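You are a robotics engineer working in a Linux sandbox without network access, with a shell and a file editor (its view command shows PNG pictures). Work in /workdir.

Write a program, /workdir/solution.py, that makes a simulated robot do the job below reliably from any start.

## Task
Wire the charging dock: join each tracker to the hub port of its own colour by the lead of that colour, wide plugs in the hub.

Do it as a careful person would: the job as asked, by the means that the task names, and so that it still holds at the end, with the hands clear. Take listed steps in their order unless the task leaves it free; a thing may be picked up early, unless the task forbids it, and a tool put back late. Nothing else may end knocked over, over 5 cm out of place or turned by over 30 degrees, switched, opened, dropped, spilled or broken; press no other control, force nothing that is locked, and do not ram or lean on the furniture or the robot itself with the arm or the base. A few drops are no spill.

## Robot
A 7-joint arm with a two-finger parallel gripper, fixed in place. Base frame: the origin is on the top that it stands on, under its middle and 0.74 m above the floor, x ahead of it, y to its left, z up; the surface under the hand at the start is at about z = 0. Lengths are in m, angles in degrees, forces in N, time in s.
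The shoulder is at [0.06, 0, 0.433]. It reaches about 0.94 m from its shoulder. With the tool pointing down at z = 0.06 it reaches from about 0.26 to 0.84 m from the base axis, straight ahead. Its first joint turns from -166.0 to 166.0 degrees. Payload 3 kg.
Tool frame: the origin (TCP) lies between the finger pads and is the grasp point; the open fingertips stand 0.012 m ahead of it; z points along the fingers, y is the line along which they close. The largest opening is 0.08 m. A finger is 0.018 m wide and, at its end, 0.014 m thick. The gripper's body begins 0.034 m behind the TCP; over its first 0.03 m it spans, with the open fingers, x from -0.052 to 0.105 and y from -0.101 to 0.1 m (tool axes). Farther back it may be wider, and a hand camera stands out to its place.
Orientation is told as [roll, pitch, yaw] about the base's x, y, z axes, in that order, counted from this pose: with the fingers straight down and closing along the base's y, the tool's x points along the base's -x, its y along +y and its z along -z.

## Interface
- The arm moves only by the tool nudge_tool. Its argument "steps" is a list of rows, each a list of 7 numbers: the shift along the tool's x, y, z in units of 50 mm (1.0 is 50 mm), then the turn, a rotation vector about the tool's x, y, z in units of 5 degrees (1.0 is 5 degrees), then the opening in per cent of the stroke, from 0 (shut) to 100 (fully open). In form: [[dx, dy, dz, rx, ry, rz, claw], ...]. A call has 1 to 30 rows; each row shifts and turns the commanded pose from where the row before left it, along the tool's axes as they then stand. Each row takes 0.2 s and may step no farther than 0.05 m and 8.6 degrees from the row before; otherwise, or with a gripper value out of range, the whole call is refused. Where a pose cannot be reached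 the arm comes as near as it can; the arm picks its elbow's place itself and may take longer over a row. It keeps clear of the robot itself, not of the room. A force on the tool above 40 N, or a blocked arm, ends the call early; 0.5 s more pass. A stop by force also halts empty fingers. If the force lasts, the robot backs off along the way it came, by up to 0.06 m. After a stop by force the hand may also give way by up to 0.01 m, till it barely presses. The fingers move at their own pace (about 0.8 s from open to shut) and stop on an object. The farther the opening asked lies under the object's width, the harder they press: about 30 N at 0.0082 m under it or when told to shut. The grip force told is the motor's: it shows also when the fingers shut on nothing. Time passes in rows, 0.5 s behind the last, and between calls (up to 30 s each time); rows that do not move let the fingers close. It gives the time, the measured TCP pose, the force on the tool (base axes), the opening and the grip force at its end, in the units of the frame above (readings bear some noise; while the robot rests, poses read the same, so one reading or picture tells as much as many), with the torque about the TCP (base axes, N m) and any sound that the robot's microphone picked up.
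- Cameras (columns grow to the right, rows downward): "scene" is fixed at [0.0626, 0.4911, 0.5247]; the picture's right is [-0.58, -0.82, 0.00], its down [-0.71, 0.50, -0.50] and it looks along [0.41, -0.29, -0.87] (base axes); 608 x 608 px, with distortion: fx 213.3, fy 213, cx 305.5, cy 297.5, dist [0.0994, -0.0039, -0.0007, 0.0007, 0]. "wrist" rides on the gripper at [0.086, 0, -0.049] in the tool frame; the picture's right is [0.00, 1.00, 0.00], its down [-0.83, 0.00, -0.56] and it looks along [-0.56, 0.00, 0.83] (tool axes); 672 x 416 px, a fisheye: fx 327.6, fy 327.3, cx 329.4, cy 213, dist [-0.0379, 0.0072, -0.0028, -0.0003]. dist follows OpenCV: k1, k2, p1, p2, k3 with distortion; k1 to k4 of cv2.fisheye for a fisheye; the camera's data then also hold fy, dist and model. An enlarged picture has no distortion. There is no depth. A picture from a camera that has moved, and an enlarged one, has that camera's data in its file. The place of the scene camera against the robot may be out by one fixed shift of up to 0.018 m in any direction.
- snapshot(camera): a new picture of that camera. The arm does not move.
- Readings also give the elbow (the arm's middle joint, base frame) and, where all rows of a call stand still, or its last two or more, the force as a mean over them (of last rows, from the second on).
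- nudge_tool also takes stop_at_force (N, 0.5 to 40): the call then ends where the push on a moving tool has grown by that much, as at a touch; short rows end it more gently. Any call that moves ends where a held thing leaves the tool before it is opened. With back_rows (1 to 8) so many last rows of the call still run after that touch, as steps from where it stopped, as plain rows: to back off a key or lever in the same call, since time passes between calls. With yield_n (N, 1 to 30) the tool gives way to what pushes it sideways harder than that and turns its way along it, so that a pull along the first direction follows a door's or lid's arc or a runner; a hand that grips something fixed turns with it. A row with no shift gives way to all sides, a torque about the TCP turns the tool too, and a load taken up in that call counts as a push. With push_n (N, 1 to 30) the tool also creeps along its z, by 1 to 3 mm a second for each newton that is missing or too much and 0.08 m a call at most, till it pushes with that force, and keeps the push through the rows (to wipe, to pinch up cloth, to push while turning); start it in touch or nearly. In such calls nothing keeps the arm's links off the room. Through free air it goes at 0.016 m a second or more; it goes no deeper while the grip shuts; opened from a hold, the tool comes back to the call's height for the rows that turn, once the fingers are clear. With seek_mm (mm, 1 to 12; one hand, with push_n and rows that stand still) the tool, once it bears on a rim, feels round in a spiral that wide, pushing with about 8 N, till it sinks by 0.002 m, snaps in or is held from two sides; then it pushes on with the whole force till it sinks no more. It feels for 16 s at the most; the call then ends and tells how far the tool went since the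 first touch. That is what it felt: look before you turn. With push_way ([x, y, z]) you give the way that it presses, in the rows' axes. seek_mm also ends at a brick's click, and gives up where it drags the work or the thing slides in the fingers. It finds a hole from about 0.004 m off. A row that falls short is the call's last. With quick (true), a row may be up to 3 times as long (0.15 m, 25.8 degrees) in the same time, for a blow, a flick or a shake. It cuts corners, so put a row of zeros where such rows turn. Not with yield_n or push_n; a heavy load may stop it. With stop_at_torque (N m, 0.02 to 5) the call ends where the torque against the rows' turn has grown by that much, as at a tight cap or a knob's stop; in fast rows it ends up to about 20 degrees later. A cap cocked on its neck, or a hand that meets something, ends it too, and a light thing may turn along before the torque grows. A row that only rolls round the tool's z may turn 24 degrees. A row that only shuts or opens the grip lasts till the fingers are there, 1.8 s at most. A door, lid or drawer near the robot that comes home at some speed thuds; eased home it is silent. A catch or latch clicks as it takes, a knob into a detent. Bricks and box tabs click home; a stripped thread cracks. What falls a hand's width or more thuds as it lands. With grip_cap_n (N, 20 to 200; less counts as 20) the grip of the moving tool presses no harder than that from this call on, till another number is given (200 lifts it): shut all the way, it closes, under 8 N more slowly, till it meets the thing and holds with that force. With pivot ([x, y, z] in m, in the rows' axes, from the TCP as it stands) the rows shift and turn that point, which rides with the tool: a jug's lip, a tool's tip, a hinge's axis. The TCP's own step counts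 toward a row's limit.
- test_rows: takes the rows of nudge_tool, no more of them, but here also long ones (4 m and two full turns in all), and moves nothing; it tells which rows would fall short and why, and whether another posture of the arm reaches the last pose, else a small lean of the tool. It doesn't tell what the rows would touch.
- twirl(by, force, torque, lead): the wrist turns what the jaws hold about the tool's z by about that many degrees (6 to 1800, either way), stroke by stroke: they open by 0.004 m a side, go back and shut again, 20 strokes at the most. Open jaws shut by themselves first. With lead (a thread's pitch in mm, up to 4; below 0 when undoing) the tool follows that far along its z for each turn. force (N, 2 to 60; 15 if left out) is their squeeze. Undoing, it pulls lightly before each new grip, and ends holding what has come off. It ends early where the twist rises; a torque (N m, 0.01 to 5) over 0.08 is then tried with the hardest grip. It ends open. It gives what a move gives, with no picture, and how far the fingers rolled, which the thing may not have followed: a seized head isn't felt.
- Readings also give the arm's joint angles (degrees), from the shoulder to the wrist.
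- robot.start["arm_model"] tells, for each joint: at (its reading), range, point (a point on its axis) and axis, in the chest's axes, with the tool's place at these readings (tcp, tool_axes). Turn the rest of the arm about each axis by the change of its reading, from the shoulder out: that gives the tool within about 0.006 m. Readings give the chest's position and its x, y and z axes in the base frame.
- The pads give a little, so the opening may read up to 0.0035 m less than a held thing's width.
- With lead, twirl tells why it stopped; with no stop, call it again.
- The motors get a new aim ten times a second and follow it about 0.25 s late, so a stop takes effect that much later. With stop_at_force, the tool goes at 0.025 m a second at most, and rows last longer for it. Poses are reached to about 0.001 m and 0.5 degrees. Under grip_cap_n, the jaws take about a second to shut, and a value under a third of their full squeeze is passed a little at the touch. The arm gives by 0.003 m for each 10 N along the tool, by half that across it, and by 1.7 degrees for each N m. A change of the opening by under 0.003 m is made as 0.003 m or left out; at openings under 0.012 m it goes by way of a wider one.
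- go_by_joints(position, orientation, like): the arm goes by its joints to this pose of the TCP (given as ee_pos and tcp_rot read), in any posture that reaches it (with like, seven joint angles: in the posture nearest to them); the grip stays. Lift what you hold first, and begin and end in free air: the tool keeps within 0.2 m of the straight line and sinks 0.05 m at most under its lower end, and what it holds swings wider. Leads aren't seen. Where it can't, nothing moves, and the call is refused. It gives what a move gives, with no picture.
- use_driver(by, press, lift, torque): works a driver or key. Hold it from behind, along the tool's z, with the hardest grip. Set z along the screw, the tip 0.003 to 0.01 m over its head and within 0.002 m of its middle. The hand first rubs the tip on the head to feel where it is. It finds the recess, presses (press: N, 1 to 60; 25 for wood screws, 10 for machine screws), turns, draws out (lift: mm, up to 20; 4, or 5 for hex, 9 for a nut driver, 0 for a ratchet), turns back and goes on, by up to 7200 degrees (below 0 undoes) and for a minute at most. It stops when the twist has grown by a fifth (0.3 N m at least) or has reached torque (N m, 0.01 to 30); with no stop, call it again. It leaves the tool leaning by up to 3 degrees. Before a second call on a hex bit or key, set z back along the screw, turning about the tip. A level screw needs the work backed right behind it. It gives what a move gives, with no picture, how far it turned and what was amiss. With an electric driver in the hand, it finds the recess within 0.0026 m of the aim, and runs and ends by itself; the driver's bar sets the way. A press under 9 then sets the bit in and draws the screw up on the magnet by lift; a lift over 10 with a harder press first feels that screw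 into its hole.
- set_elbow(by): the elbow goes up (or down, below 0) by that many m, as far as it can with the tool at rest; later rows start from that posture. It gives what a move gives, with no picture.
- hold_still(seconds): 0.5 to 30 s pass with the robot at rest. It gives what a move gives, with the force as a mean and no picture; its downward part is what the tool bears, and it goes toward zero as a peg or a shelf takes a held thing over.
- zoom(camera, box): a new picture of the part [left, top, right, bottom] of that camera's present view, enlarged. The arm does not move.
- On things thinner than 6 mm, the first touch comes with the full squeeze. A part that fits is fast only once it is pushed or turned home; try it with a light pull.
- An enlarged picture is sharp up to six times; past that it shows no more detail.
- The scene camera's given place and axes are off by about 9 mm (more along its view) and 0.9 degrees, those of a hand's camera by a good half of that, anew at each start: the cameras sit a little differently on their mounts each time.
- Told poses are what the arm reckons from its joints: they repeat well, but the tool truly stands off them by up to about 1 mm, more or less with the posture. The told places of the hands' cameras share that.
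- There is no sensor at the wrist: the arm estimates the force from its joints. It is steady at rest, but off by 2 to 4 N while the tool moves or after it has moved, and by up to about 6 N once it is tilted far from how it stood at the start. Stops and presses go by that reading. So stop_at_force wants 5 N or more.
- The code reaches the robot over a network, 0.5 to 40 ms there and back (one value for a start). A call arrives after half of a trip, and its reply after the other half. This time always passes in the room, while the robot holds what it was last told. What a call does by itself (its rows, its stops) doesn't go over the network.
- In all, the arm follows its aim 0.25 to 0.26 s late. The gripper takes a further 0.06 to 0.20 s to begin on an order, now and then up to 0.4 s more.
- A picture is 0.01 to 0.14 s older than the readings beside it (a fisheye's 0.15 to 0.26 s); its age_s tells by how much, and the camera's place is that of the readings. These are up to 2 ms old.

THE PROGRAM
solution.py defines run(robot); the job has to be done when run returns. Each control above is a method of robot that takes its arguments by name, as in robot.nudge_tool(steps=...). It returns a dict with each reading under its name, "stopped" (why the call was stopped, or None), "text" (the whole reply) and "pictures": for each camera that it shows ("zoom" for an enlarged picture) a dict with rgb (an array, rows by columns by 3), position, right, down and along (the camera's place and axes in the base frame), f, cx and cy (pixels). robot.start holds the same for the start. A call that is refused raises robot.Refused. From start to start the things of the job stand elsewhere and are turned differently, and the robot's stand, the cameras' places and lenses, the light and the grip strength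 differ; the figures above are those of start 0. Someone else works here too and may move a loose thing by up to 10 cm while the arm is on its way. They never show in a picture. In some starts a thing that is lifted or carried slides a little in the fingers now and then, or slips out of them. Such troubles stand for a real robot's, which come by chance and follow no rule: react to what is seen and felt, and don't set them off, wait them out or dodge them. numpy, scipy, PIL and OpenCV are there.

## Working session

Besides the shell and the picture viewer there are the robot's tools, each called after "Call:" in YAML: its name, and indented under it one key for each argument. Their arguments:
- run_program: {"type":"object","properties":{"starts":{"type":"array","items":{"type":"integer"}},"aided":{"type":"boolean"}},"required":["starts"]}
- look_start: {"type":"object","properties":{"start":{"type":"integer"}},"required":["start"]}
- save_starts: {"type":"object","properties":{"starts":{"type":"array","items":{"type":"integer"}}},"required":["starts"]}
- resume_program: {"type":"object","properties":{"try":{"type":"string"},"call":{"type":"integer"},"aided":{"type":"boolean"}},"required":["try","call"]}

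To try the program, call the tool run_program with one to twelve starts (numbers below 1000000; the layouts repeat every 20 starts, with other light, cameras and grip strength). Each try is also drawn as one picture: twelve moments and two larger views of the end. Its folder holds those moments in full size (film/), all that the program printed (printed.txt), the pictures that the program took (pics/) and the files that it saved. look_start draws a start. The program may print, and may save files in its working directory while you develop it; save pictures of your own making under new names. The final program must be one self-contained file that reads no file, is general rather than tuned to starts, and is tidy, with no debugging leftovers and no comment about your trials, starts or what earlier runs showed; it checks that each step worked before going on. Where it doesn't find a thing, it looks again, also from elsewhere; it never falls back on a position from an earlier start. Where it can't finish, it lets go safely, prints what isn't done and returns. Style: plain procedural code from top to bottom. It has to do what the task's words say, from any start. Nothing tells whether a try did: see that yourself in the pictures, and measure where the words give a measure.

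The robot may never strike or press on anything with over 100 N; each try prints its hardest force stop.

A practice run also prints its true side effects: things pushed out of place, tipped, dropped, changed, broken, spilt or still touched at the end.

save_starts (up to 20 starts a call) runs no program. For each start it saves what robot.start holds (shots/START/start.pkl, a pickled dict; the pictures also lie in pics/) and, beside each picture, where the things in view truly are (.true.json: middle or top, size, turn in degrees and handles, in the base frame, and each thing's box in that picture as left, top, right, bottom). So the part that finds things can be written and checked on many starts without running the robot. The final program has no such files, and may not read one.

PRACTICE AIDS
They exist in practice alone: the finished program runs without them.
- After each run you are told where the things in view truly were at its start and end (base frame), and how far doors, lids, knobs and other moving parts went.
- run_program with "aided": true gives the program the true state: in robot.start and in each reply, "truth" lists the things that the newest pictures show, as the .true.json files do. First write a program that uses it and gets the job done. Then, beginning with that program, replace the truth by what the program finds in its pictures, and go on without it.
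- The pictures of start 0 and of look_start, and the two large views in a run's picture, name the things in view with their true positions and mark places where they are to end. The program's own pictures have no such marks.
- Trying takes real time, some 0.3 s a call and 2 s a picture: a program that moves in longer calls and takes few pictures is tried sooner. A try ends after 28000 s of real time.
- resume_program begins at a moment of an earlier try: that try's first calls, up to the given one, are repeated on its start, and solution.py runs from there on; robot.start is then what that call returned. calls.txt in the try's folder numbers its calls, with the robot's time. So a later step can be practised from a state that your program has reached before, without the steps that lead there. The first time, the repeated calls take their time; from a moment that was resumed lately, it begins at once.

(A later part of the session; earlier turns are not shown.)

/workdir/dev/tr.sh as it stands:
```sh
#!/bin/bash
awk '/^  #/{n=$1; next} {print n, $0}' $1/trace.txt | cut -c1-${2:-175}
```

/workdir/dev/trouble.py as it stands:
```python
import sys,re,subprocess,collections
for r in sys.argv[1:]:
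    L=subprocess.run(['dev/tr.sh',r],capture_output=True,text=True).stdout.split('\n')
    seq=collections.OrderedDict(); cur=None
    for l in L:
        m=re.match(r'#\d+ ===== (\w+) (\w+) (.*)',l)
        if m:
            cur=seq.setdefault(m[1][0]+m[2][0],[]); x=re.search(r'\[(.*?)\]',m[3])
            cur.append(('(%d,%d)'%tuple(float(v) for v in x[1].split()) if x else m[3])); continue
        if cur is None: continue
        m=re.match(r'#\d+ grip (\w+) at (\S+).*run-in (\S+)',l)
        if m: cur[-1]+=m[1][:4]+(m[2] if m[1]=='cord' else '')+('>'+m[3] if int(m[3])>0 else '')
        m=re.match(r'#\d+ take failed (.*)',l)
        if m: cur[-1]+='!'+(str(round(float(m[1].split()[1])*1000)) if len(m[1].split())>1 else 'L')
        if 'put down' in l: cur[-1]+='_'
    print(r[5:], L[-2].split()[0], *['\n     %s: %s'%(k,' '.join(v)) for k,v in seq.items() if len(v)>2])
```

```bash
cd /workdir; dev/tr.sh runs/041_start264 | cut -c1-170 | sed -n '6,140p'; python3 dev/trouble.py runs/041* | cut -c1-300
```

```text
#20 survey [('rw', 0.91, 203, 64, -17), ('rn', 0.89, 146, 81, -17), ('yw', 0.81, 92, 53, 13), ('yn', 0.53, 32, 49, 9), ('gw', 0.7, -28, 103, -25), ('gn', 0.7, -83, 113, -
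#22 ===== white wide 0.71 [-243.7   24.8] -19 False 0.24
#23 grip body at 0 tilt 25 turn 0 roll 4 open 22 run-in 0 out [0. 1.] price 0.17 refused 0
#28 put down [-230.  145.] 0
#34 ===== green narrow 0.98 [-83. 112.] -20 False -0.47
#35 grip body at 0 tilt 25 turn 0 roll 0 open 18 run-in 0 out [0. 0.] price 1.13 refused 0
#40 in hand narrow 0.5 [0.5 0.7 0.  1.7 0.  0. ] 0.7 [  0.8  -0.4   3.7   1.  -20.3  -0.2]
#42 press False True 0.0115 [0.0, 23.0, -5.6]
#43 short 5.7
#45 in hand narrow 0.66 [ 0.1  0.1  0.  -2.8  0.  -0. ] 0.66 [ 0.1  0.1 -0.  -2.   9.6  0. ]
#47 seek snap -2.0 [0.0002, -0.007, 0.0046]
#51 seat green narrow 0.66 [-0.  -2.8  0.   9.9]
#57 survey [('rw', 0.91, 204, 62, -18), ('rn', 0.89, 147, 80, -17), ('yw', 0.76, 74, 65, 48), ('yn', 0.7, 24, 41, 45), ('gw', 0.7, -28, 71, 36), ('bw', 0.7, -101, 50, 5),
#59 ===== green wide 0.98 [-28.6  70.4] 35 False 0.34
#60 grip body at -3 tilt 25 turn 0 roll 0 open 22 run-in 14 out [0. 0.] price 2.05 refused 0
#62 take failed 2.9
#65 ===== green wide 0.98 [-28.5  70.3] 37 False 0.34
#66 grip body at -3 tilt 14 turn 0 roll -4 open 22 run-in 14 out [0. 0.] price 3.06 refused 0
#68 take failed 2.5
#71 ===== green wide 0.68 [-29.1  71. ] -142 False 0.06
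#72 grip body at 0 tilt 7 turn 0 roll 8 open 22 run-in 0 out [ 13. -17.] price 4.52 refused 0
#78 in hand wide 0.33 [ 0.4  3.8  0.  -6.3  0.  -0. ] 0.5 [   0.5   -0.9    2.5  -26.9 -218.4    0.1]
#80 seek  3.5 [0.0005, -0.0066, -0.005]
#81 press False True 0.0149 [-0.2, 21.5, -4.5]
#82 short 3.8
#88 seat green wide 0.27 [ -3.4  -2.1   0.  111.7]
#90 ===== yellow narrow 0.74 [40.9 19.3] 91 False -0.11
#92 seat green wide 0.51 [-0.5 10.5  0.  -2.3]
#94 ===== green wide 0.46 [-59.1  20.2] -173 False 0.1
#95 grip any at 20 tilt 7 turn 15 roll 11 open 28 run-in 0 out [0. 0.] price 4.40 refused 1
#99 put down [-80. 120.] 52
#106 ===== green wide 0.57 [-78.2 125.3] -29 False 0.17
#107 grip collar at -23 tilt 7 turn 0 roll 0 open 12 run-in -2 out [25. 45.] price 2.34 refused 0
#111 take failed 1.4 0.0017
#114 pat 2.2
#117 ===== yellow narrow 0.0 [49.7 44.1] 55 False 0.0
#118 grip cord at -156 tilt 7 turn -27 roll 0 open 12 run-in 0 out [-61. -34.] price 8.43 refused 0
#120 arch 0.84 [1. 0. 7.]
#122 take failed 4.8
#127 ===== blue wide 0.96 [-101.8   49.6] 6 False 0.37
#128 grip body at 0 tilt 14 turn 0 roll 0 open 22 run-in 0 out [0. 0.] price 0.00 refused 0
#133 in hand wide 0.47 [ 0.5  0.9  0.  10.8  0.  -0.1] 0.68 [  0.7  -0.4   2.8  -0.9 -27.4   0.1]
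#135 press False True 0.0151 [0.5, 19.2, -0.3]
#136 short 3.8
#139 press True True 0.0043 [0.1, 28.2, 0.2]
#144 seat blue wide 0.67 [-0.5 -0.6  0.   3.4]
#150 survey [('rw', 0.7, 204, 63, -17), ('rn', 0.7, 147, 80, -17), ('yw', 0.6, 26, 114, -126), ('yn', 0.48, -62, 164, -114), ('bn', 0.76, -163, 35, -47), ('wn', 0.88, -30
#152 ===== blue narrow 0.91 [-162.3   33.6] -48 False -0.31
#153 grip body at 0 tilt 14 turn 0 roll 11 open 18 run-in 0 out [0. 0.] price 0.33 refused 0
#158 in hand narrow 0.4 [  0.6   3.1   0.  -25.7   0.    0.2] 0.59 [  1.   -0.6   4.2 -26.4 -11.5  -0.1]
#160 press False True 0.0115 [1.3, 24.0, -4.3]
#161 short 5.3
#163 in hand narrow 0.67 [-0.4  0.3  0.   7.   0.   0. ] 0.68 [-0.5  0.4 -0.3  7.7  9.9  0.2]
#165 seek snap -2.2 [-0.0001, -0.0069, 0.0044]
#169 seat blue narrow 0.54 [ 0.4 -0.6  0.  27. ]
#175 survey [('rw', 0.91, 203, 63, -17), ('rn', 0.88, 146, 81, -17), ('yw', 0.6, -55, 164, 59), ('yn', 0.6, 25, 117, -125), ('gw', 0.4, -73, 154, 150), ('ww', 0.57, -226,
#177 ===== yellow wide 0.0 [111.  74.] 73 False 0.0
#178 grip cord at -128 tilt 7 turn -36 roll 0 open 18 run-in 0 out [ 3. 70.] price 8.70 refused 0
#180 arch 0.94 [-1.  0.  9.]
#190 ===== red narrow 0.93 [146.3  79.2] -17 False -0.49
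#191 grip body at 0 tilt 14 turn 0 roll 0 open 18 run-in 0 out [0. 0.] price 0.00 refused 0
#196 in hand narrow 0.45 [ 0.4  1.4  0.  -9.   0.   0. ] 0.69 [ 0.6 -0.6  3.5 -2.2 -9.2 -0. ]
#198 press False True 0.0115 [2.2, 24.3, -7.1]
#199 short 5.6
#201 in hand narrow 0.55 [ 0.3  0.1  0.  -2.5  0.  -0.1] 0.66 [ 0.3 -0.4  0.2 -1.2 55.9 -1. ]
#203 seek snap -4.2 [-0.0001, -0.0086, 0.0042]
#207 seat red narrow 0.56 [-0.2 -0.7  0.  15.8]
#213 survey [('rw', 0.7, 201, 59, 9), ('yw', 0.7, 77, 144, 48), ('yn', 0.4, 62, 164, 59), ('gw', 0.41, -79, 174, -65), ('ww', 0.77, -226, 140, 24), ('wn', 0.88, -300, 67,
#215 ===== red wide 0.93 [200.7  58.7] 8 False 0.33
#216 grip body at 0 tilt 14 turn 0 roll 0 open 22 run-in 0 out [0. 0.] price 0.00 refused 0
#222 in hand wide 0.48 [ 0.6  0.9  0.  -5.7  0.   0.1] 0.74 [  0.9  -0.5   3.  -11.9 -29.9   0.3]
#224 press False True 0.0151 [-0.2, 19.5, -0.7]
#225 short 4.1
#228 press True True 0.0043 [0.4, 26.5, 1.1]
#233 seat red wide 0.67 [-0.2 -1.3  0.   7.2]
#235 ===== yellow wide 0.64 [ 79.5 144.1] 47 False 0.09
#236 grip any at 20 tilt 7 turn 0 roll 0 open 22 run-in 0 out [0. 0.] price 3.58 refused 0
#240 put down [145. 100.] 0
#246 ===== yellow wide 0.72 [148.2 104.1] 29 True -0.05
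#247 grip any at 10 tilt 30 turn 0 roll 0 open 15 run-in 0 out [0. 0.] price 3.52 refused 0
#251 put down [190. 145.] 0
#257 ===== yellow narrow 0.8 [183.4 155. ] 46 False -0.23
#258 grip body at 0 tilt 14 turn 0 roll 0 open 18 run-in 0 out [0. 0.] price 0.00 refused 0
#261 take failed -0.1 0.013
#264 pat 15.1
#273 survey [('yw', 0.79, 136, 157, 69), ('yn', 0.65, 182, 157, 48), ('gw', 0.7, -20, 162, -116), ('ww', 0.6, -224, 142, 24), ('wn', 0.7, -298, 70, 12)]
#275 ===== white wide 0.0 [-345.4  245.2] 164 False 0.0
#276 grip cord at -96 tilt 7 turn -157 roll 0 open 12 run-in 0 out [273. -68.] price 4.84 refused 0
#278 arch 0.91 [-1.  1.  1.]
#280 take failed 59.0
#283 ===== green wide 0.88 [-19.6 161.9] -117 False 0.27
#284 grip any at 20 tilt 7 turn 0 roll 0 open 22 run-in 0 out [0. 0.] price 5.05 refused 0
#288 put down [-155.   60.] 0
#296 ===== green wide 0.47 [-145.7   83.2] -53 False -0.02
#297 grip collar at -23 tilt 7 turn 0 roll 0 open 12 run-in -2 out [39. 29.] price 6.46 refused 0
#302 higher 0.0
#303 take failed 3.8 0.0
#306 pat 1.7
#309 ===== white wide 0.64 [-225.9  139.3] 24 False 0.27
#310 grip collar at -23 tilt 7 turn 0 roll 0 open 12 run-in -1 out [-6. 14.] price 0.73 refused 0
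#318 in hand wide 0.35 [  0.   -0.2   0.  -17.9   0.   43.8] 0.65 [  0.9  -2.9   5.1  -8.3   6.1 -42.5]
#318 in hand narrow 0.37 [  2.8   0.4   0.   -4.4   0.  -98.1] 0.54 [  2.9  -5.6   9.1  -1.6 122.8 -21.3]
#320 press False False 0.0053 [0.6, -1.3, 1.1]
#320 short 4.5
#321 press False False 0.005 [1.0, 0.2, 0.1]
#325 seat white wide 0.38 [  0.6  -2.5   0.  -39.1]
#329 ===== green wide 0.0 [-159.2   79.3] -97 False 0.0
#330 grip cord at -136 tilt 7 turn 126 roll 0 open 18 run-in 0 out [0. 0.] price 7.91 refused 0
#332 arch 0.82 [ 1. -0.  1.]
#341 ===== green wide 0.65 [-135.4   59.7] -41 False 0.16
#342 grip cord at -36 tilt 20 turn 64 roll 0 open 18 run-in 0 out [ 3. 60.] price 4.61 refused 0
#344 arch 0.66 [-0.  0. -1.]
#349 put down [-185.  170.] 52
#358 ===== green wide 0.67 [-188.8  134.7] -152 False 0.26
#359 grip collar at -23 tilt 7 turn 0 roll 0 open 12 run-in -2 out [ 16. -16.] price 5.27 refused 0
#368 in hand wide 0.43 [  0.7   3.4   0.   -1.3   0.  315.9] 0.64 [   0.7    2.5    6.5    7.1 -262.4 -211.4]
#370 press False False 0.005 [1.9, 0.8, -1.0]
#370 short 9.6
#372 in hand wide 0.62 [  0.7  -0.4   0.   25.5   0.  -36.3] 0.63 [   0.5   -0.6    2.1   31.4 -102.1   90.2]
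#374 press False False 0.005 [1.6, -1.0, -1.4]
#374 short 8.7
#376 in hand wide 0.63 [-0.4 -0.5  0.   2.   0.  13.4] 0.69 [ -0.9  -1.4   5.6  -1.9  75.  947.5]
#377 put down [-125.  100.] 34
#385 ===== green wide 0.95 [-159.7   71.6] -45 False 0.48
#386 grip any at 10 tilt 30 turn 0 roll 4 open 22 run-in 0 out [0. 0.] price 3.70 refused 0
#390 put down [-140.  170.] 52
#396 ===== green wide 0.67 [-142.6  178.8] 97 False 0.02
#398 seat green narrow 0.68 [   3.5   -0.9    0.  -246.3]
#398 ===== green narrow unplug
#404 put down [-200.   60.] -17
#410 seat blue narrow 0.61 [ -0.5  -0.1   0.  -47.5]
#410 seat blue wide 0.75 [-0.5 -1.2  0.  28.5]
#410 seat red wide 0.73 [  0.2  -1.    0.  -20.5]
#412 seat red narrow 0.57 [-0.7  0.4  0.  20.9]
#414 ===== green narrow 0.69 [-125.1  170.9] 62 False -0.14
041_start256 #295 
     bw: (-90,20)body_ (-90,23)coll (-91,22)coll
041_start257 #275 
     gw: (-36,48)body proud!0 proud_ (-50,97)body
041_start260 #278 
     bn: (-217,84)cord-64_ (-143,119)body>34_ (-113,163)body
041_start261 #201
041_start264 #623 
     ww: (-243,24)body_ (-345,245)cord-96!L (-225,139)coll (25,25)coll proud 
     gn: (-83,112)body unplug_ (-125,170)body_ 
     gw: (-28,70)body>14!L (-28,70)body>14!L (-29,71)body (-59,20)any_ (-78,125)coll!2 (-19,161)any_ (-145,83)coll!0 (-159,79)cord-136 (-135,59)cord-36_ (-188,134)coll_ (-159,71)any_ (-142,178) 
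     yn: (40,19) (49,44)cord-156!L (183,155)body!13 (24,147)body_ 
     yw: (111,74)cord-128 (79,144)any_ (148,104)any_ (-100,143)any_ (140,62)any_ (-36,116)any_ (-118,126)any_ (-136,167)any_ (-109,120)any_ (-125,169)any_ 
     wn: (-221,110)body_ (-145,77)cord-136 (-141,88)body>24_ (-40,102)roll!9 (-169,108)
041_start265 #236
041_start268 #240 
     ww: (-227,63)cord-20_ (-169,59)any_ (-121,168)coll
041_start273 #264 
     wn: (-214,119)body>34!L (-214,118)body>34!L (-214,119)coll>48!L (-213,119)cord-92 (-146,145)coll
041_start274 #228
041_start276 #270
041_start277 #237 
     rn: (158,66)cord-88 (93,96)cord-28_ (133,169)body
041_start284 #322 
     wn: (-214,99)cord-104 (-149,145)coll!0 (-156,142)body>33!L (-157,142)body>34_ (-129,95)body>34
```

```bash
cd /workdir; dev/tr.sh runs/041_start264 | head -60; wc -l src/*.py
```

```text
#10 calibration [-7.72  4.86 -2.61 -9.58  4.81 21.36 21.83] [375.96 271.75  -0.06  -5.87] 0.44 [111, 57, 33, 136, 171]
#14 rims [0.81 0.83 0.83 0.77 0.79 0.18]
#14 calibration [-7.07  6.03 -6.06 -2.58  2.74 17.26 43.97] [375.85 271.64  -0.01   0.12] 0.51 [117, 57, 30, 179, 195, 41, 44]
#14 discs [0.118, 0.19, -0.118, -0.262, -0.19] [[0.4, 0.14, -0.81, -1.07, -0.2], [0.03, 0.22, -0.04, -0.63, -0.02], [-1.11, -1.14, -0.33, 0.39, -0.2], [-0.81, -0.16, 0.4, -0.4
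#14 {('green', 'wide'): -0.058, ('red', 'wide'): -0.029, ('yellow', 'wide'): 0.0, ('white', 'wide'): 0.029, ('blue', 'wide'): 0.058, ('red', 'narrow'): 0.118, ('yellow', 'narr
#20 survey [('rw', 0.91, 203, 64, -17), ('rn', 0.89, 146, 81, -17), ('yw', 0.81, 92, 53, 13), ('yn', 0.53, 32, 49, 9), ('gw', 0.7, -28, 103, -25), ('gn', 0.7, -83, 113, -20), 
#22 ===== white wide 0.71 [-243.7   24.8] -19 False 0.24
#23 grip body at 0 tilt 25 turn 0 roll 4 open 22 run-in 0 out [0. 1.] price 0.17 refused 0
#28 put down [-230.  145.] 0
#34 ===== green narrow 0.98 [-83. 112.] -20 False -0.47
#35 grip body at 0 tilt 25 turn 0 roll 0 open 18 run-in 0 out [0. 0.] price 1.13 refused 0
#40 in hand narrow 0.5 [0.5 0.7 0.  1.7 0.  0. ] 0.7 [  0.8  -0.4   3.7   1.  -20.3  -0.2]
#42 press False True 0.0115 [0.0, 23.0, -5.6]
#43 short 5.7
#45 in hand narrow 0.66 [ 0.1  0.1  0.  -2.8  0.  -0. ] 0.66 [ 0.1  0.1 -0.  -2.   9.6  0. ]
#47 seek snap -2.0 [0.0002, -0.007, 0.0046]
#51 seat green narrow 0.66 [-0.  -2.8  0.   9.9]
#57 survey [('rw', 0.91, 204, 62, -18), ('rn', 0.89, 147, 80, -17), ('yw', 0.76, 74, 65, 48), ('yn', 0.7, 24, 41, 45), ('gw', 0.7, -28, 71, 36), ('bw', 0.7, -101, 50, 5), ('bn
#59 ===== green wide 0.98 [-28.6  70.4] 35 False 0.34
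#60 grip body at -3 tilt 25 turn 0 roll 0 open 22 run-in 14 out [0. 0.] price 2.05 refused 0
#62 take failed 2.9
#65 ===== green wide 0.98 [-28.5  70.3] 37 False 0.34
#66 grip body at -3 tilt 14 turn 0 roll -4 open 22 run-in 14 out [0. 0.] price 3.06 refused 0
#68 take failed 2.5
#71 ===== green wide 0.68 [-29.1  71. ] -142 False 0.06
#72 grip body at 0 tilt 7 turn 0 roll 8 open 22 run-in 0 out [ 13. -17.] price 4.52 refused 0
#78 in hand wide 0.33 [ 0.4  3.8  0.  -6.3  0.  -0. ] 0.5 [   0.5   -0.9    2.5  -26.9 -218.4    0.1]
#80 seek  3.5 [0.0005, -0.0066, -0.005]
#81 press False True 0.0149 [-0.2, 21.5, -4.5]
#82 short 3.8
#88 seat green wide 0.27 [ -3.4  -2.1   0.  111.7]
#90 ===== yellow narrow 0.74 [40.9 19.3] 91 False -0.11
#92 seat green wide 0.51 [-0.5 10.5  0.  -2.3]
#94 ===== green wide 0.46 [-59.1  20.2] -173 False 0.1
#95 grip any at 20 tilt 7 turn 15 roll 11 open 28 run-in 0 out [0. 0.] price 4.40 refused 1
#99 put down [-80. 120.] 52
#106 ===== green wide 0.57 [-78.2 125.3] -29 False 0.17
#107 grip collar at -23 tilt 7 turn 0 roll 0 open 12 run-in -2 out [25. 45.] price 2.34 refused 0
#111 take failed 1.4 0.0017
#114 pat 2.2
#117 ===== yellow narrow 0.0 [49.7 44.1] 55 False 0.0
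#118 grip cord at -156 tilt 7 turn -27 roll 0 open 12 run-in 0 out [-61. -34.] price 8.43 refused 0
#120 arch 0.84 [1. 0. 7.]
#122 take failed 4.8
#127 ===== blue wide 0.96 [-101.8   49.6] 6 False 0.37
#128 grip body at 0 tilt 14 turn 0 roll 0 open 22 run-in 0 out [0. 0.] price 0.00 refused 0
#133 in hand wide 0.47 [ 0.5  0.9  0.  10.8  0.  -0.1] 0.68 [  0.7  -0.4   2.8  -0.9 -27.4   0.1]
#135 press False True 0.0151 [0.5, 19.2, -0.3]
#136 short 3.8
#139 press True True 0.0043 [0.1, 28.2, 0.2]
#144 seat blue wide 0.67 [-0.5 -0.6  0.   3.4]
#150 survey [('rw', 0.7, 204, 63, -17), ('rn', 0.7, 147, 80, -17), ('yw', 0.6, 26, 114, -126), ('yn', 0.48, -62, 164, -114), ('bn', 0.76, -163, 35, -47), ('wn', 0.88, -300, 67
#152 ===== blue narrow 0.91 [-162.3   33.6] -48 False -0.31
#153 grip body at 0 tilt 14 turn 0 roll 11 open 18 run-in 0 out [0. 0.] price 0.33 refused 0
#158 in hand narrow 0.4 [  0.6   3.1   0.  -25.7   0.    0.2] 0.59 [  1.   -0.6   4.2 -26.4 -11.5  -0.1]
#160 press False True 0.0115 [1.3, 24.0, -4.3]
#161 short 5.3
#163 in hand narrow 0.67 [-0.4  0.3  0.   7.   0.   0. ] 0.68 [-0.5  0.4 -0.3  7.7  9.9  0.2]
#165 seek snap -2.2 [-0.0001, -0.0069, 0.0044]
#169 seat blue narrow 0.54 [ 0.4 -0.6  0.  27. ]
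  159 src/a_base.py
  118 src/b_arm.py
  228 src/c_dock.py
  212 src/d_plugs.py
   79 src/d_qheld.py
  259 src/e_bench.py
  262 src/f_grip.py
  494 src/g_run.py
 1811 total
```

```bash
cd /workdir; for r in runs/041_* runs/038_*; do echo $r $(grep -h calibration $r/printed.txt | tail -1); done
```

```text
runs/041_start256
runs/041_start257
runs/041_start260
runs/041_start261
runs/041_start264
runs/041_start265
runs/041_start268
runs/041_start273
runs/041_start274
runs/041_start276
runs/041_start277
runs/041_start284
runs/038_start240
runs/038_start243
runs/038_start244
runs/038_start246
runs/038_start247
runs/038_start249
runs/038_start250
runs/038_start251
runs/038_start252
runs/038_start253
runs/038_start254
runs/038_start255
```

```bash
cd /workdir; for r in runs/041_start* runs/038_start* runs/035_start*; do echo $r $(dev/tr.sh $r | grep calibration | tail -1); done; cat src/c_dock.py
```

```text
runs/041_start256 #14 calibration [-0.15 1.74 -4.43 2.85 10.79 -6.86 8.17] [375.2 270.01 -0.66 0.33] 0.26 [60, 60, 66, 204, 209, 49, 40]
runs/041_start257 #14 calibration [ -0.45 -0.61 -14.33 -8.42 -8.34 -1.82 0.78] [375.11 269.22 0.27 -3.48] 0.32 [60, 31, 60, 208, 214, 49, 60]
runs/041_start260 #14 calibration [ 1.4 4.36 13.07 -8.33 6.13 2.81 -5.54] [275.08 270.65 -0.03 -2.9 ] 0.35 [60, 57, 60, 204, 204, 20, 33]
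runs/041_start261 #16 calibration [-1.33 -6.26 -1.91 2.74 -7.84 3.46 2.73] [374.94 271.32 -0.1 1.67] 0.31 [60, 54, 74, 204, 210, 47, 52]
runs/041_start264 #14 calibration [-7.07 6.03 -6.06 -2.58 2.74 17.26 43.97] [375.85 271.64 -0.01 0.12] 0.51 [117, 57, 30, 179, 195, 41, 44]
runs/041_start265 #14 calibration [ 0.64 -6.38 2.77 -0.53 1.57 6.16 0.9 ] [374.21 272.29 0.2 -0.46] 0.29 [60, 60, 73, 204, 205, 36, 37]
runs/041_start268 #16 calibration [ 0.64 -1.81 3.27 -4.38 4.74 8.25 7.85] [274.62 220.1 0.11 -0.64] 0.28 [58, 60, 60, 204, 201, 23, 37]
runs/041_start273 #16 calibration [-5.07 -3.96 16.73 8.76 5.39 4.9 2.47] [375.49 269.9 0.91 -4. ] 0.27 [54, 60, 101, 204, 204, 7, 36]
runs/041_start274 #14 calibration [ 0.76 -0.22 5.65 -3.49 -11.8 1.56 8.14] [375.09 271.56 -0.55 1.19] 0.33 [60, 60, 59, 204, 204, 38, 40]
runs/041_start276 #14 calibration [-0.22 2.07 0.86 6.34 6.5 3.4 18.74] [374.97 270.7 -0.17 -2.82] 0.34 [60, 60, 64, 204, 204, 34, 36]
runs/041_start277 #14 calibration [-4.03 1.87 -1.84 13.25 -5.88 -0.55 7.84] [374.4 271.07 1.27 -3.99] 0.35 [56, 60, 89, 204, 201, 42, 52]
runs/041_start284 #14 calibration [-4.38 -1.44 2.17 3.46 2.04 4.71 6.27] [374.72 270.01 0.06 0.3 ] 0.28 [60, 30, 79, 204, 204, 24, 40]
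runs/038_start240 #16 calibration [ 1.4 -4.45 -2.46 1.78 16.12 -0.96 9.56] [273.92 270.36 -0.13 1.65] 0.39 [60, 30, 63, 202, 208, 37, 38]
runs/038_start243 #16 calibration [ 4.34 -0.91 -1.11 -16.77 8.41 0.36 12.23] [325.34 220.37 -0.13 -3.24] 0.39 [60, 60, 55, 204, 204, 38, 36]
runs/038_start244 #14 calibration [ 2.1 1.44 -6.26 0.46 -10.79 -5.98 10.42] [374.79 271.09 0.58 -2.18] 0.34 [60, 60, 63, 208, 208, 21, 52]
runs/038_start246 #16 calibration [ 3.64 1.65 2.09 2.19 -2.5 9.42 2.2 ] [324.51 220.05 -0.55 1.1 ] 0.34 [60, 57, 54, 204, 201, 28, 36]
runs/038_start247 #14 calibration [-7.08 3.94 -4.8 -1.17 8.76 8.93 3.58] [375.05 270.36 0.42 -1.95] 0.32 [60, 60, 75, 205, 208, 48, 51]
runs/038_start249 #14 calibration [ 0.23 -3.26 -4.17 -9. -0.73 10.07 16.07] [273.86 220.06 0.44 -0.47] 0.35 [60, 60, 60, 204, 208, 36, 40]
runs/038_start250 #14 calibration [ -4.16 2.31 -20.92 -8.05 4.47 5.65 13.65] [376.52 272. -1.12 0.08] 0.24 [60, 60, 31, 209, 215, 55, 60]
runs/038_start251 #16 calibration [-3.1 2.2 7.65 -7.11 2.85 -4.94 30.93] [373.8 270.63 0.54 3.6 ] 0.34 [60, 60, 70, 204, 203, 9, 36]
runs/038_start252 #14 calibration [-3.95 -2.65 -7.12 -4. -6.16 1.15 15.95] [374.03 270.97 -0.11 -2.61] 0.39 [60, 60, 66, 204, 210, 47, 49]
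runs/038_start253 #14 calibration [ 1.63 0.33 6.41 -2.51 0.01 -0.7 1.15] [375.8 270.96 0.66 -1.29] 0.24 [60, 60, 39, 204, 204, 46, 36]
runs/038_start254 #14 calibration [ 1.18 1.5 -13.03 -4.23 8.51 -1.64 11.11] [374.75 271.79 -0.43 1.77] 0.46 [60, 60, 54, 210, 215, 63, 44]
runs/038_start255 #14 calibration [-0.58 -1.35 -6.54 3.54 -2.79 -4.04 10.84] [324.32 270.41 0.14 -0.74] 0.3 [60, 50, 64, 204, 210, 39, 50]
runs/035_start201 #14 calibration [-1.51 -0.55 -1.29 1.88 3.54 -4.14 14.66] [373.99 271.32 0.45 -0.79] 0.35 [60, 60, 73, 204, 204, 48, 40]
runs/035_start202 #14 calibration [ -2.7 2.67 -10.16 -1.11 1.56 14.79 10.26] [276.33 271.56 -0.08 -4.44] 0.3 [60, 60, 64, 210, 212, 40, 54]
runs/035_start205 #14 calibration [ -2.26 2.21 -12.1 -10.03 -6.94 -2.49 23.8 ] [375.25 271.59 0.61 0.09] 0.3 [73, 60, 61, 207, 208, 48, 60]
runs/035_start208 #16 calibration [-0.39 -2.86 0.85 -5.94 0.24 2.34 1.84] [274.71 220.11 0.47 -0.57] 0.32 [60, 60, 60, 204, 204, 33, 40]
runs/035_start213 #14 calibration [-5.24 2.94 -1.48 -2.31 8.27 9.17 6.96] [375.45 271.46 -0.25 0.14] 0.28 [60, 60, 73, 204, 204, 48, 45]
runs/035_start214 #14 calibration [-3.42 -1.34 2.49 -2.58 8.73 -0.48 12.2 ] [374.64 269.77 1.2 -0.5 ] 0.31 [55, 35, 73, 204, 204, 40, 39]
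runs/035_start216 #14 calibration [ 0.4 4.32 -9.71 -17.71 11.54 4.38 37.33] [375.54 270.45 -0.21 -1.07] 0.43 [47, 60, 54, 204, 201, 42, 40]
runs/035_start217 #14 calibration [ -6.13 3.59 0.45 -11.28 -0.88 -1.22 6.51] [374.36 271.24 -0.08 -0.98] 0.34 [53, 30, 67, 202, 204, 27, 48]
runs/035_start218 #16 calibration [-3.58 5.4 3.18 -6.59 2.18 3.95 9.71] [374.43 270.01 0.16 -1.21] 0.25 [60, 47, 64, 204, 204, 2, 34]
runs/035_start219 #14 calibration [ 1.38 5.81 -5.25 3.93 -5.24 2.14 10.65] [374.55 271.5 -0.14 -1.44] 0.26 [60, 60, 60, 208, 206, 49, 47]
runs/035_start233 #14 calibration [ -3.73 -1.11 -17.7 6.92 -2.49 -5.51 6.32] [375.68 270.69 0.3 -1.78] 0.28 [60, 60, 79, 208, 215, 50, 63]
runs/035_start237 #14 calibration [ 1.28 -2.1 -0.99 3.54 1.1 -4.22 20.36] [374.02 271.19 1. -1.88] 0.42 [60, 60, 66, 204, 201, 42, 39]


# ---------------------------------------------------------------- the dock

def colour_patches(view):
    """Compact coloured patches, as if they lay level with the hub's top: (colour, middle, area)."""
    hue, strength = hue_and_strength(balanced(view["rgb"]))
    patches = []
    for colour in HUES:
        mask = near_hue(hue, colour) & (strength > 0.25) & (view["rgb"].max(2) > 50)
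        for outline in cv2.findContours(mask.astype(np.uint8), cv2.RETR_EXTERNAL, cv2.CHAIN_APPROX_SIMPLE)[0]:
            if cv2.contourArea(outline) < 12:
                continue
            flat = (on_level(view, outline[:, 0], HUB_TOP)[:, :2] * 1000).astype(np.float32)
            middle, sides, _ = cv2.minAreaRect(flat)
            area = cv2.contourArea(flat)
            if 13 < min(sides) and max(sides) < 52 and area > 0.6 * sides[0] * sides[1]:
                patches.append((colour, np.r_[np.array(middle) / 1000, HUB_TOP], area / 1e6))
    return patches


def find_hub(view):
    """The row of five labels on the hub's top: its middle, its direction and the colours along it."""
    patches = colour_patches(view)
    labels = [p for p in patches if 0.00022 < p[2] < 0.0008]
    best = None
    for row in itertools.product(*[[p for p in labels if p[0] == colour] for colour in HUES]):
        points = np.array([p[1] for p in row])
        if np.ptp(points, axis=0).max() > 5 * HUB_PITCH:
            continue
        along = np.linalg.svd(points - points.mean(0))[2][0]
        slots = np.round((points @ along - (points @ along).min()) / HUB_PITCH).astype(int)
        if len(set(slots)) < 4 or slots.max() > 4:
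            continue
        first = (points - np.outer(slots * HUB_PITCH, along)).mean(0)
        misfit = np.abs(points - first - np.outer(slots * HUB_PITCH, along)).max()
        free = [s for s in range(slots.max() - 4, 5) if s not in slots]
        shades = [sample(view["rgb"], project(view, first + along * s * HUB_PITCH)).min() for s in free]
        slots = np.r_[slots, free[int(np.argmax(shades))]]
        if misfit < 0.006 and (best is None or misfit < best[0]):
            best = (misfit, first + along * slots.mean() * HUB_PITCH, along, [COLOURS[i] for i in np.argsort(slots)])
    if best is None:
        return None
    _, middle, along, order = best
    # The trackers' discs stand behind the line of the labels, which tells the front from the back.
    out = np.cross(UP, along)
    behind = [(place - middle) @ out for _, place, area in patches
              if area > 0.0009 and 0.09 < abs((place - middle) @ along) < 0.3 and 0.006 < abs((place - middle) @ out) < 0.035]
    if not behind:
        return None
    if np.median(behind) > 0:
        along, order = -along, order[::-1]
    return {"middle": middle, "yaw": np.arctan2(along[1], along[0]), "order": order}


def hub_again(view, hub):
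    """The hub's place anew, from three or more labels that agree on how far it stands from the known place. None without them."""
    labels = [((hub["order"].index(colour) - 2) * HUB_PITCH, place) for colour, place, area in colour_patches(view) if area < 0.0009]
    middles = [place - x * heading(hub["yaw"]) for x, place in labels]
    groups = [[label for label, other in zip(labels, middles) if np.linalg.norm(other - middle) < 0.008]
              for middle in middles if np.linalg.norm(middle - hub["middle"]) < 0.05]
    group = max(groups, key=len, default=[])
    if len({x for x, _ in group}) < 3:
        return None
    along, middle = np.polyfit([x for x, _ in group], [place for _, place in group], 1)
    return dict(hub, middle=middle, yaw=np.arctan2(along[1], along[0]))


def dock_points(pose, local):
    """Points of the dock's frame in the base frame; pose is the hub's front foot and the dock's yaw."""
    return np.asarray(local) @ spin(UP * pose[3]).T + pose[:3]


def rim_corners(x, kind):
    w, h = np.array(RIMS[kind]) / 2
    return [[x - w, 0, PORT_Z - h], [x + w, 0, PORT_Z - h], [x + w, 0, PORT_Z + h], [x - w, 0, PORT_Z + h]]


def hub_outlines():
    """The rectangles printed on the hub, as (corners, is a thin line, lies on the top)."""
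    outlines = []
    for x in np.arange(-2, 3) * HUB_PITCH:
        a, b = x - LABEL_WIDTH / 2, x + LABEL_WIDTH / 2
        (y0, y1), (z0, z1) = TOP_LABEL_Y, FRONT_LABEL_Z
        outlines.append(([[a, y0, HUB_TOP], [b, y0, HUB_TOP], [b, y1, HUB_TOP], [a, y1, HUB_TOP]], False, True))
        outlines.append(([[a, 0, z0], [b, 0, z0], [b, 0, z1], [a, 0, z1]], False, False))
        outlines.append((rim_corners(x, "wide"), True, False))
    return outlines


def outline_marks(view, pose, outlines, reach):
    """Where the rectangles' sides show, within reach pixels: (points on the dock, pixels, normals)."""
    corners = np.array([o[0] for o in outlines])
    sides = np.roll(corners, -1, 1) - corners
    local = (corners[:, :, None] + sides[:, :, None] * np.array([[0.25], [0.5], [0.75]])).reshape(-1, 3)
    thin, on_top = (np.repeat([o[i] for o in outlines], 12) for i in (1, 2))
    pixels = project(view, dock_points(pose, local))
    along = unit(project(view, dock_points(pose, local + np.repeat(sides.reshape(-1, 3), 3, 0) * 0.01)) - pixels)
    outward = pixels - project(view, dock_points(pose, np.repeat(corners.mean(1), 12, 0)))
    normals = along[:, ::-1] * [1, -1]
    half = (outward * normals).sum(1)
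    normals *= np.sign(half)[:, None]
    steps = np.arange(-reach - 1, reach + 1.1, 0.25)
    probes = pixels[:, None, None] + normals[:, None, None] * steps[:, None, None] \
        + along[:, None, None] * np.arange(-2, 3)[:, None]
    shade = sample(cv2.GaussianBlur(view["rgb"].max(2).astype(np.float32), (0, 0), 0.8), probes).mean(2)
    score = np.where(thin[:, None], 4 * shade[:, 4:-4] - 2 * (shade[:, 8:] + shade[:, :-8]), shade[:, :-8] - shade[:, 8:])
    steps, peak = steps[4:-4], score.argmax(1)
    weights = np.maximum(score - 0.6 * score.max(1)[:, None], 0) * (np.abs(steps - steps[peak][:, None]) < 2)
    found = pixels + normals * ((weights * steps).sum(1) / (weights.sum(1) + 1e-9))[:, None]
    facing = unit(view["centre"] - dock_points(pose, local)) @ heading(pose[3] + np.pi / 2)
    good = (score.max(1) > 8) & (peak > 0) & (peak < len(steps) - 1) & in_picture(view, pixels, 8) \
        & (on_top | (facing > 0.4)) & (np.abs(half) > 2)
    return local[good], found[good], normals[good]


def fit_mount(views, marks, mount, pose):
    """The camera's mount and the dock's pose that agree best with the marks of all views."""
    def misfit(x):
        parts = [((project(mounted(view, x[:7]), dock_points(x[7:], local)) - found) * normals).sum(1)
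                 for view, (local, found, normals) in zip(views, marks)]
        return np.concatenate(parts + [x[:7] / 0.01])
    fit = least_squares(misfit, np.r_[mount, pose], loss="soft_l1", f_scale=0.5, x_scale=0.001, max_nfev=25)
    return fit.x[:7], fit.x[7:], np.median(np.abs(fit.fun))


def rim_offset(view, pose, x, kind):
    """How well a port's rim shows near its place on the face, and how far it stands off that place."""
    grid = np.stack(np.meshgrid(np.arange(-60, 61), np.arange(-45, 46)), -1) * 0.0002
    local = np.stack([x + grid[..., 0], 0 * grid[..., 0], PORT_Z + grid[..., 1]], -1)
    pixels = project(view, dock_points(pose, local))
    if not in_picture(view, pixels).all():
        return 0.0, np.zeros(3)
    face = sample(view["rgb"].min(2).astype(np.float32), pixels)
    w, h = np.array(RIMS[kind]) / 2
    edge = np.maximum(np.abs(grid[..., 0]) - w, np.abs(grid[..., 1]) - h)[15:-15, 15:-15]
    score = cv2.matchTemplate(face - cv2.GaussianBlur(face, (0, 0), 8),
                              np.exp(-(edge / 0.0005) ** 2).astype(np.float32), cv2.TM_CCOEFF_NORMED)
    row, column = ndimage.center_of_mass(np.maximum(score - 0.8 * score.max(), 0) + 1e-9)
    return float(score.max()), np.array([column - 15, 0, row - 15]) * 0.0002


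def disc_colours(view, pose, x):
    """How much the disc of the tracker at x looks like each colour, by its front part, which the plate never hides."""
    front = np.array([[x + a, b, HUB_TOP] for a in np.linspace(-0.006, 0.006, 9) for b in np.linspace(-0.016, -0.012, 5)])
    shade = sample(balanced(view["rgb"]), project(view, dock_points(pose, front))).mean(0)
    hue, strength = (layer[0, 0] for layer in hue_and_strength(shade[None, None]))
    return [min(strength, 0.4) * (2 * np.cos(np.radians(hue - own)) - 1) for own in HUES.values()] + [0.2 - min(strength, 0.4)]


def most_colourful(views):
    """The place within the arm's reach round which the pictures show most of all the leads' colours."""
    places = np.stack(np.meshgrid(*2 * [np.arange(-200, 201) * 0.004], 0.03), -1)[:, :, 0]
    shown = np.zeros((len(HUES), *places.shape[:2]), np.float32)
    for view in views:
        hue, strength = hue_and_strength(balanced(view["rgb"]))
        pixels = project(view, places)
        seen = in_picture(view, pixels) & (unit(places - view["centre"]) @ view["axes"][:, 2] > 0.45)
        shown += [sample(np.float32(near_hue(hue, colour) & (strength > 0.4)), pixels) * seen for colour in HUES]
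    scores = np.prod([np.minimum(cv2.GaussianBlur(layer, (0, 0), 20), 0.03) + 1e-4 for layer in shown], 0)
    reach = np.linalg.norm(places, axis=-1)
    return places.reshape(-1, 3)[np.argmax(scores * (reach > 0.35) * (reach < 0.62))]


def search_hub(arm, afresh):
    """The hub as the first pictures show it, else, or when asked afresh, from above the coloured things and round them."""
    views = [make_view(arm["robot"].start["pictures"][camera]) for camera in ("wrist", "scene")]
    hub = None if afresh else find_hub(views[0]) or find_hub(views[1])
    for count in range(7):
        if hub:
            break
        place = most_colourful(views)
        way = heading(np.arctan2(place[1], place[0]) - 2.4)
        camera_to(arm, above(place, 0.35) + 0.03 * min(count, 3) * heading(2.4 * count), way, 34)
        views.append(look(arm))
        hub = find_hub(views[-1]) or find_hub(look(arm, 416))
    return hub


def measure_dock(arm, hub):
    """Calibrate the hand's camera on the hub, take up the dock's frame and give each port's x. None where that fails."""
    views, marks = [], []
    for turn, slant, aside in ((-0.7, 30, 0), (0, -15, 0), (0.7, 35, 0), (0, 45, -0.06), (0, 45, 0.06)):
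        way = heading(hub["yaw"] - np.pi / 2 + turn)
        back = UP * np.cos(np.radians(slant)) - way * np.sin(np.radians(slant))
        camera_to(arm, hub["middle"] + heading(hub["yaw"]) * aside + 0.19 * back, way, max(14, slant + 16))
        view = look(arm, 400 if aside else 340, (330, 150))
        seen = hub_again(view, hub)
        if seen:
            hub = seen
            local = np.array([[x * HUB_PITCH, np.mean(TOP_LABEL_Y), HUB_TOP] for x in (-2, 0, 2)])
            pose = np.r_[hub["middle"] - dock_points(np.r_[0, 0, 0, hub["yaw"]], local[1]), hub["yaw"]]
            views.append(view)
            marks.append((np.repeat(local, 2, 0), np.repeat(project(view, dock_points(pose, local)), 2, 0),
                          np.tile(np.eye(2), (3, 1))))
    if len(views) < 4:
        return None
    outlines = hub_outlines()
    mount, pose, error = fit_mount(views, marks, np.zeros(7), pose)
    for reach, chosen in ((10, outlines[::3]), (7, outlines[::3]), (5, outlines[::3]), (3, outlines), (2, outlines)):
        marks = [outline_marks(mounted(view, mount), pose, chosen, reach) for view in views]
        mount, pose, error = fit_mount(views, marks, mount, pose)
    print("calibration", np.round(mount * 1000, 2), np.round(pose * 1000, 2), round(error, 2), [len(m[0]) for m in marks])  #dbg
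    way = heading(pose[3] - np.pi / 2)
    for x in (0.2, -0.2):
        camera_to(arm, dock_points(pose, [x, 0.12, 0.185]), way, 58)
        views.append(look(arm, 360, (330, 150)))
    places = [side * (FIRST_TRACKER + k * TRACKER_PITCH) for side in (-1, 1) for k in range(3)]
    scores = [rim_offset(mounted(views[-2 if x > 0 else -1], mount), pose, x, "narrow")[0] for x in places]
    print("rims", np.round(scores, 2))  #dbg
    if error > 0.7 or sorted(scores)[-5] < 0.4:
        return None
    places = [places[i] for i in np.argsort(scores)[-5:]]
    outlines += [(rim_corners(x, "narrow"), True, False) for x in places]
    for reach in (4, 3, 2):
        marks = [outline_marks(mounted(view, mount), pose, outlines, reach) for view in views]
        mount, pose, error = fit_mount(views, marks, mount, pose)
    print("calibration", np.round(mount * 1000, 2), np.round(pose * 1000, 2), round(error, 2), [len(m[0]) for m in marks])  #dbg
    matches = np.array([disc_colours(mounted(views[-2 if x > 0 else -1], mount), pose, x) for x in places])
    trackers, colours = linear_sum_assignment(-matches)
    print("discs", places, matches.round(2).tolist())  #dbg
    if matches[trackers, colours].min() < -0.1:
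        return None
    ports = {(colour, "wide"): (k - 2) * HUB_PITCH for k, colour in enumerate(hub["order"])}
    ports.update({(COLOURS[colour], "narrow"): places[tracker] for tracker, colour in zip(trackers, colours)})
    arm["mount"] = mount
    work_from(arm, pose[:3], spin(UP * pose[3]))
    return ports
```

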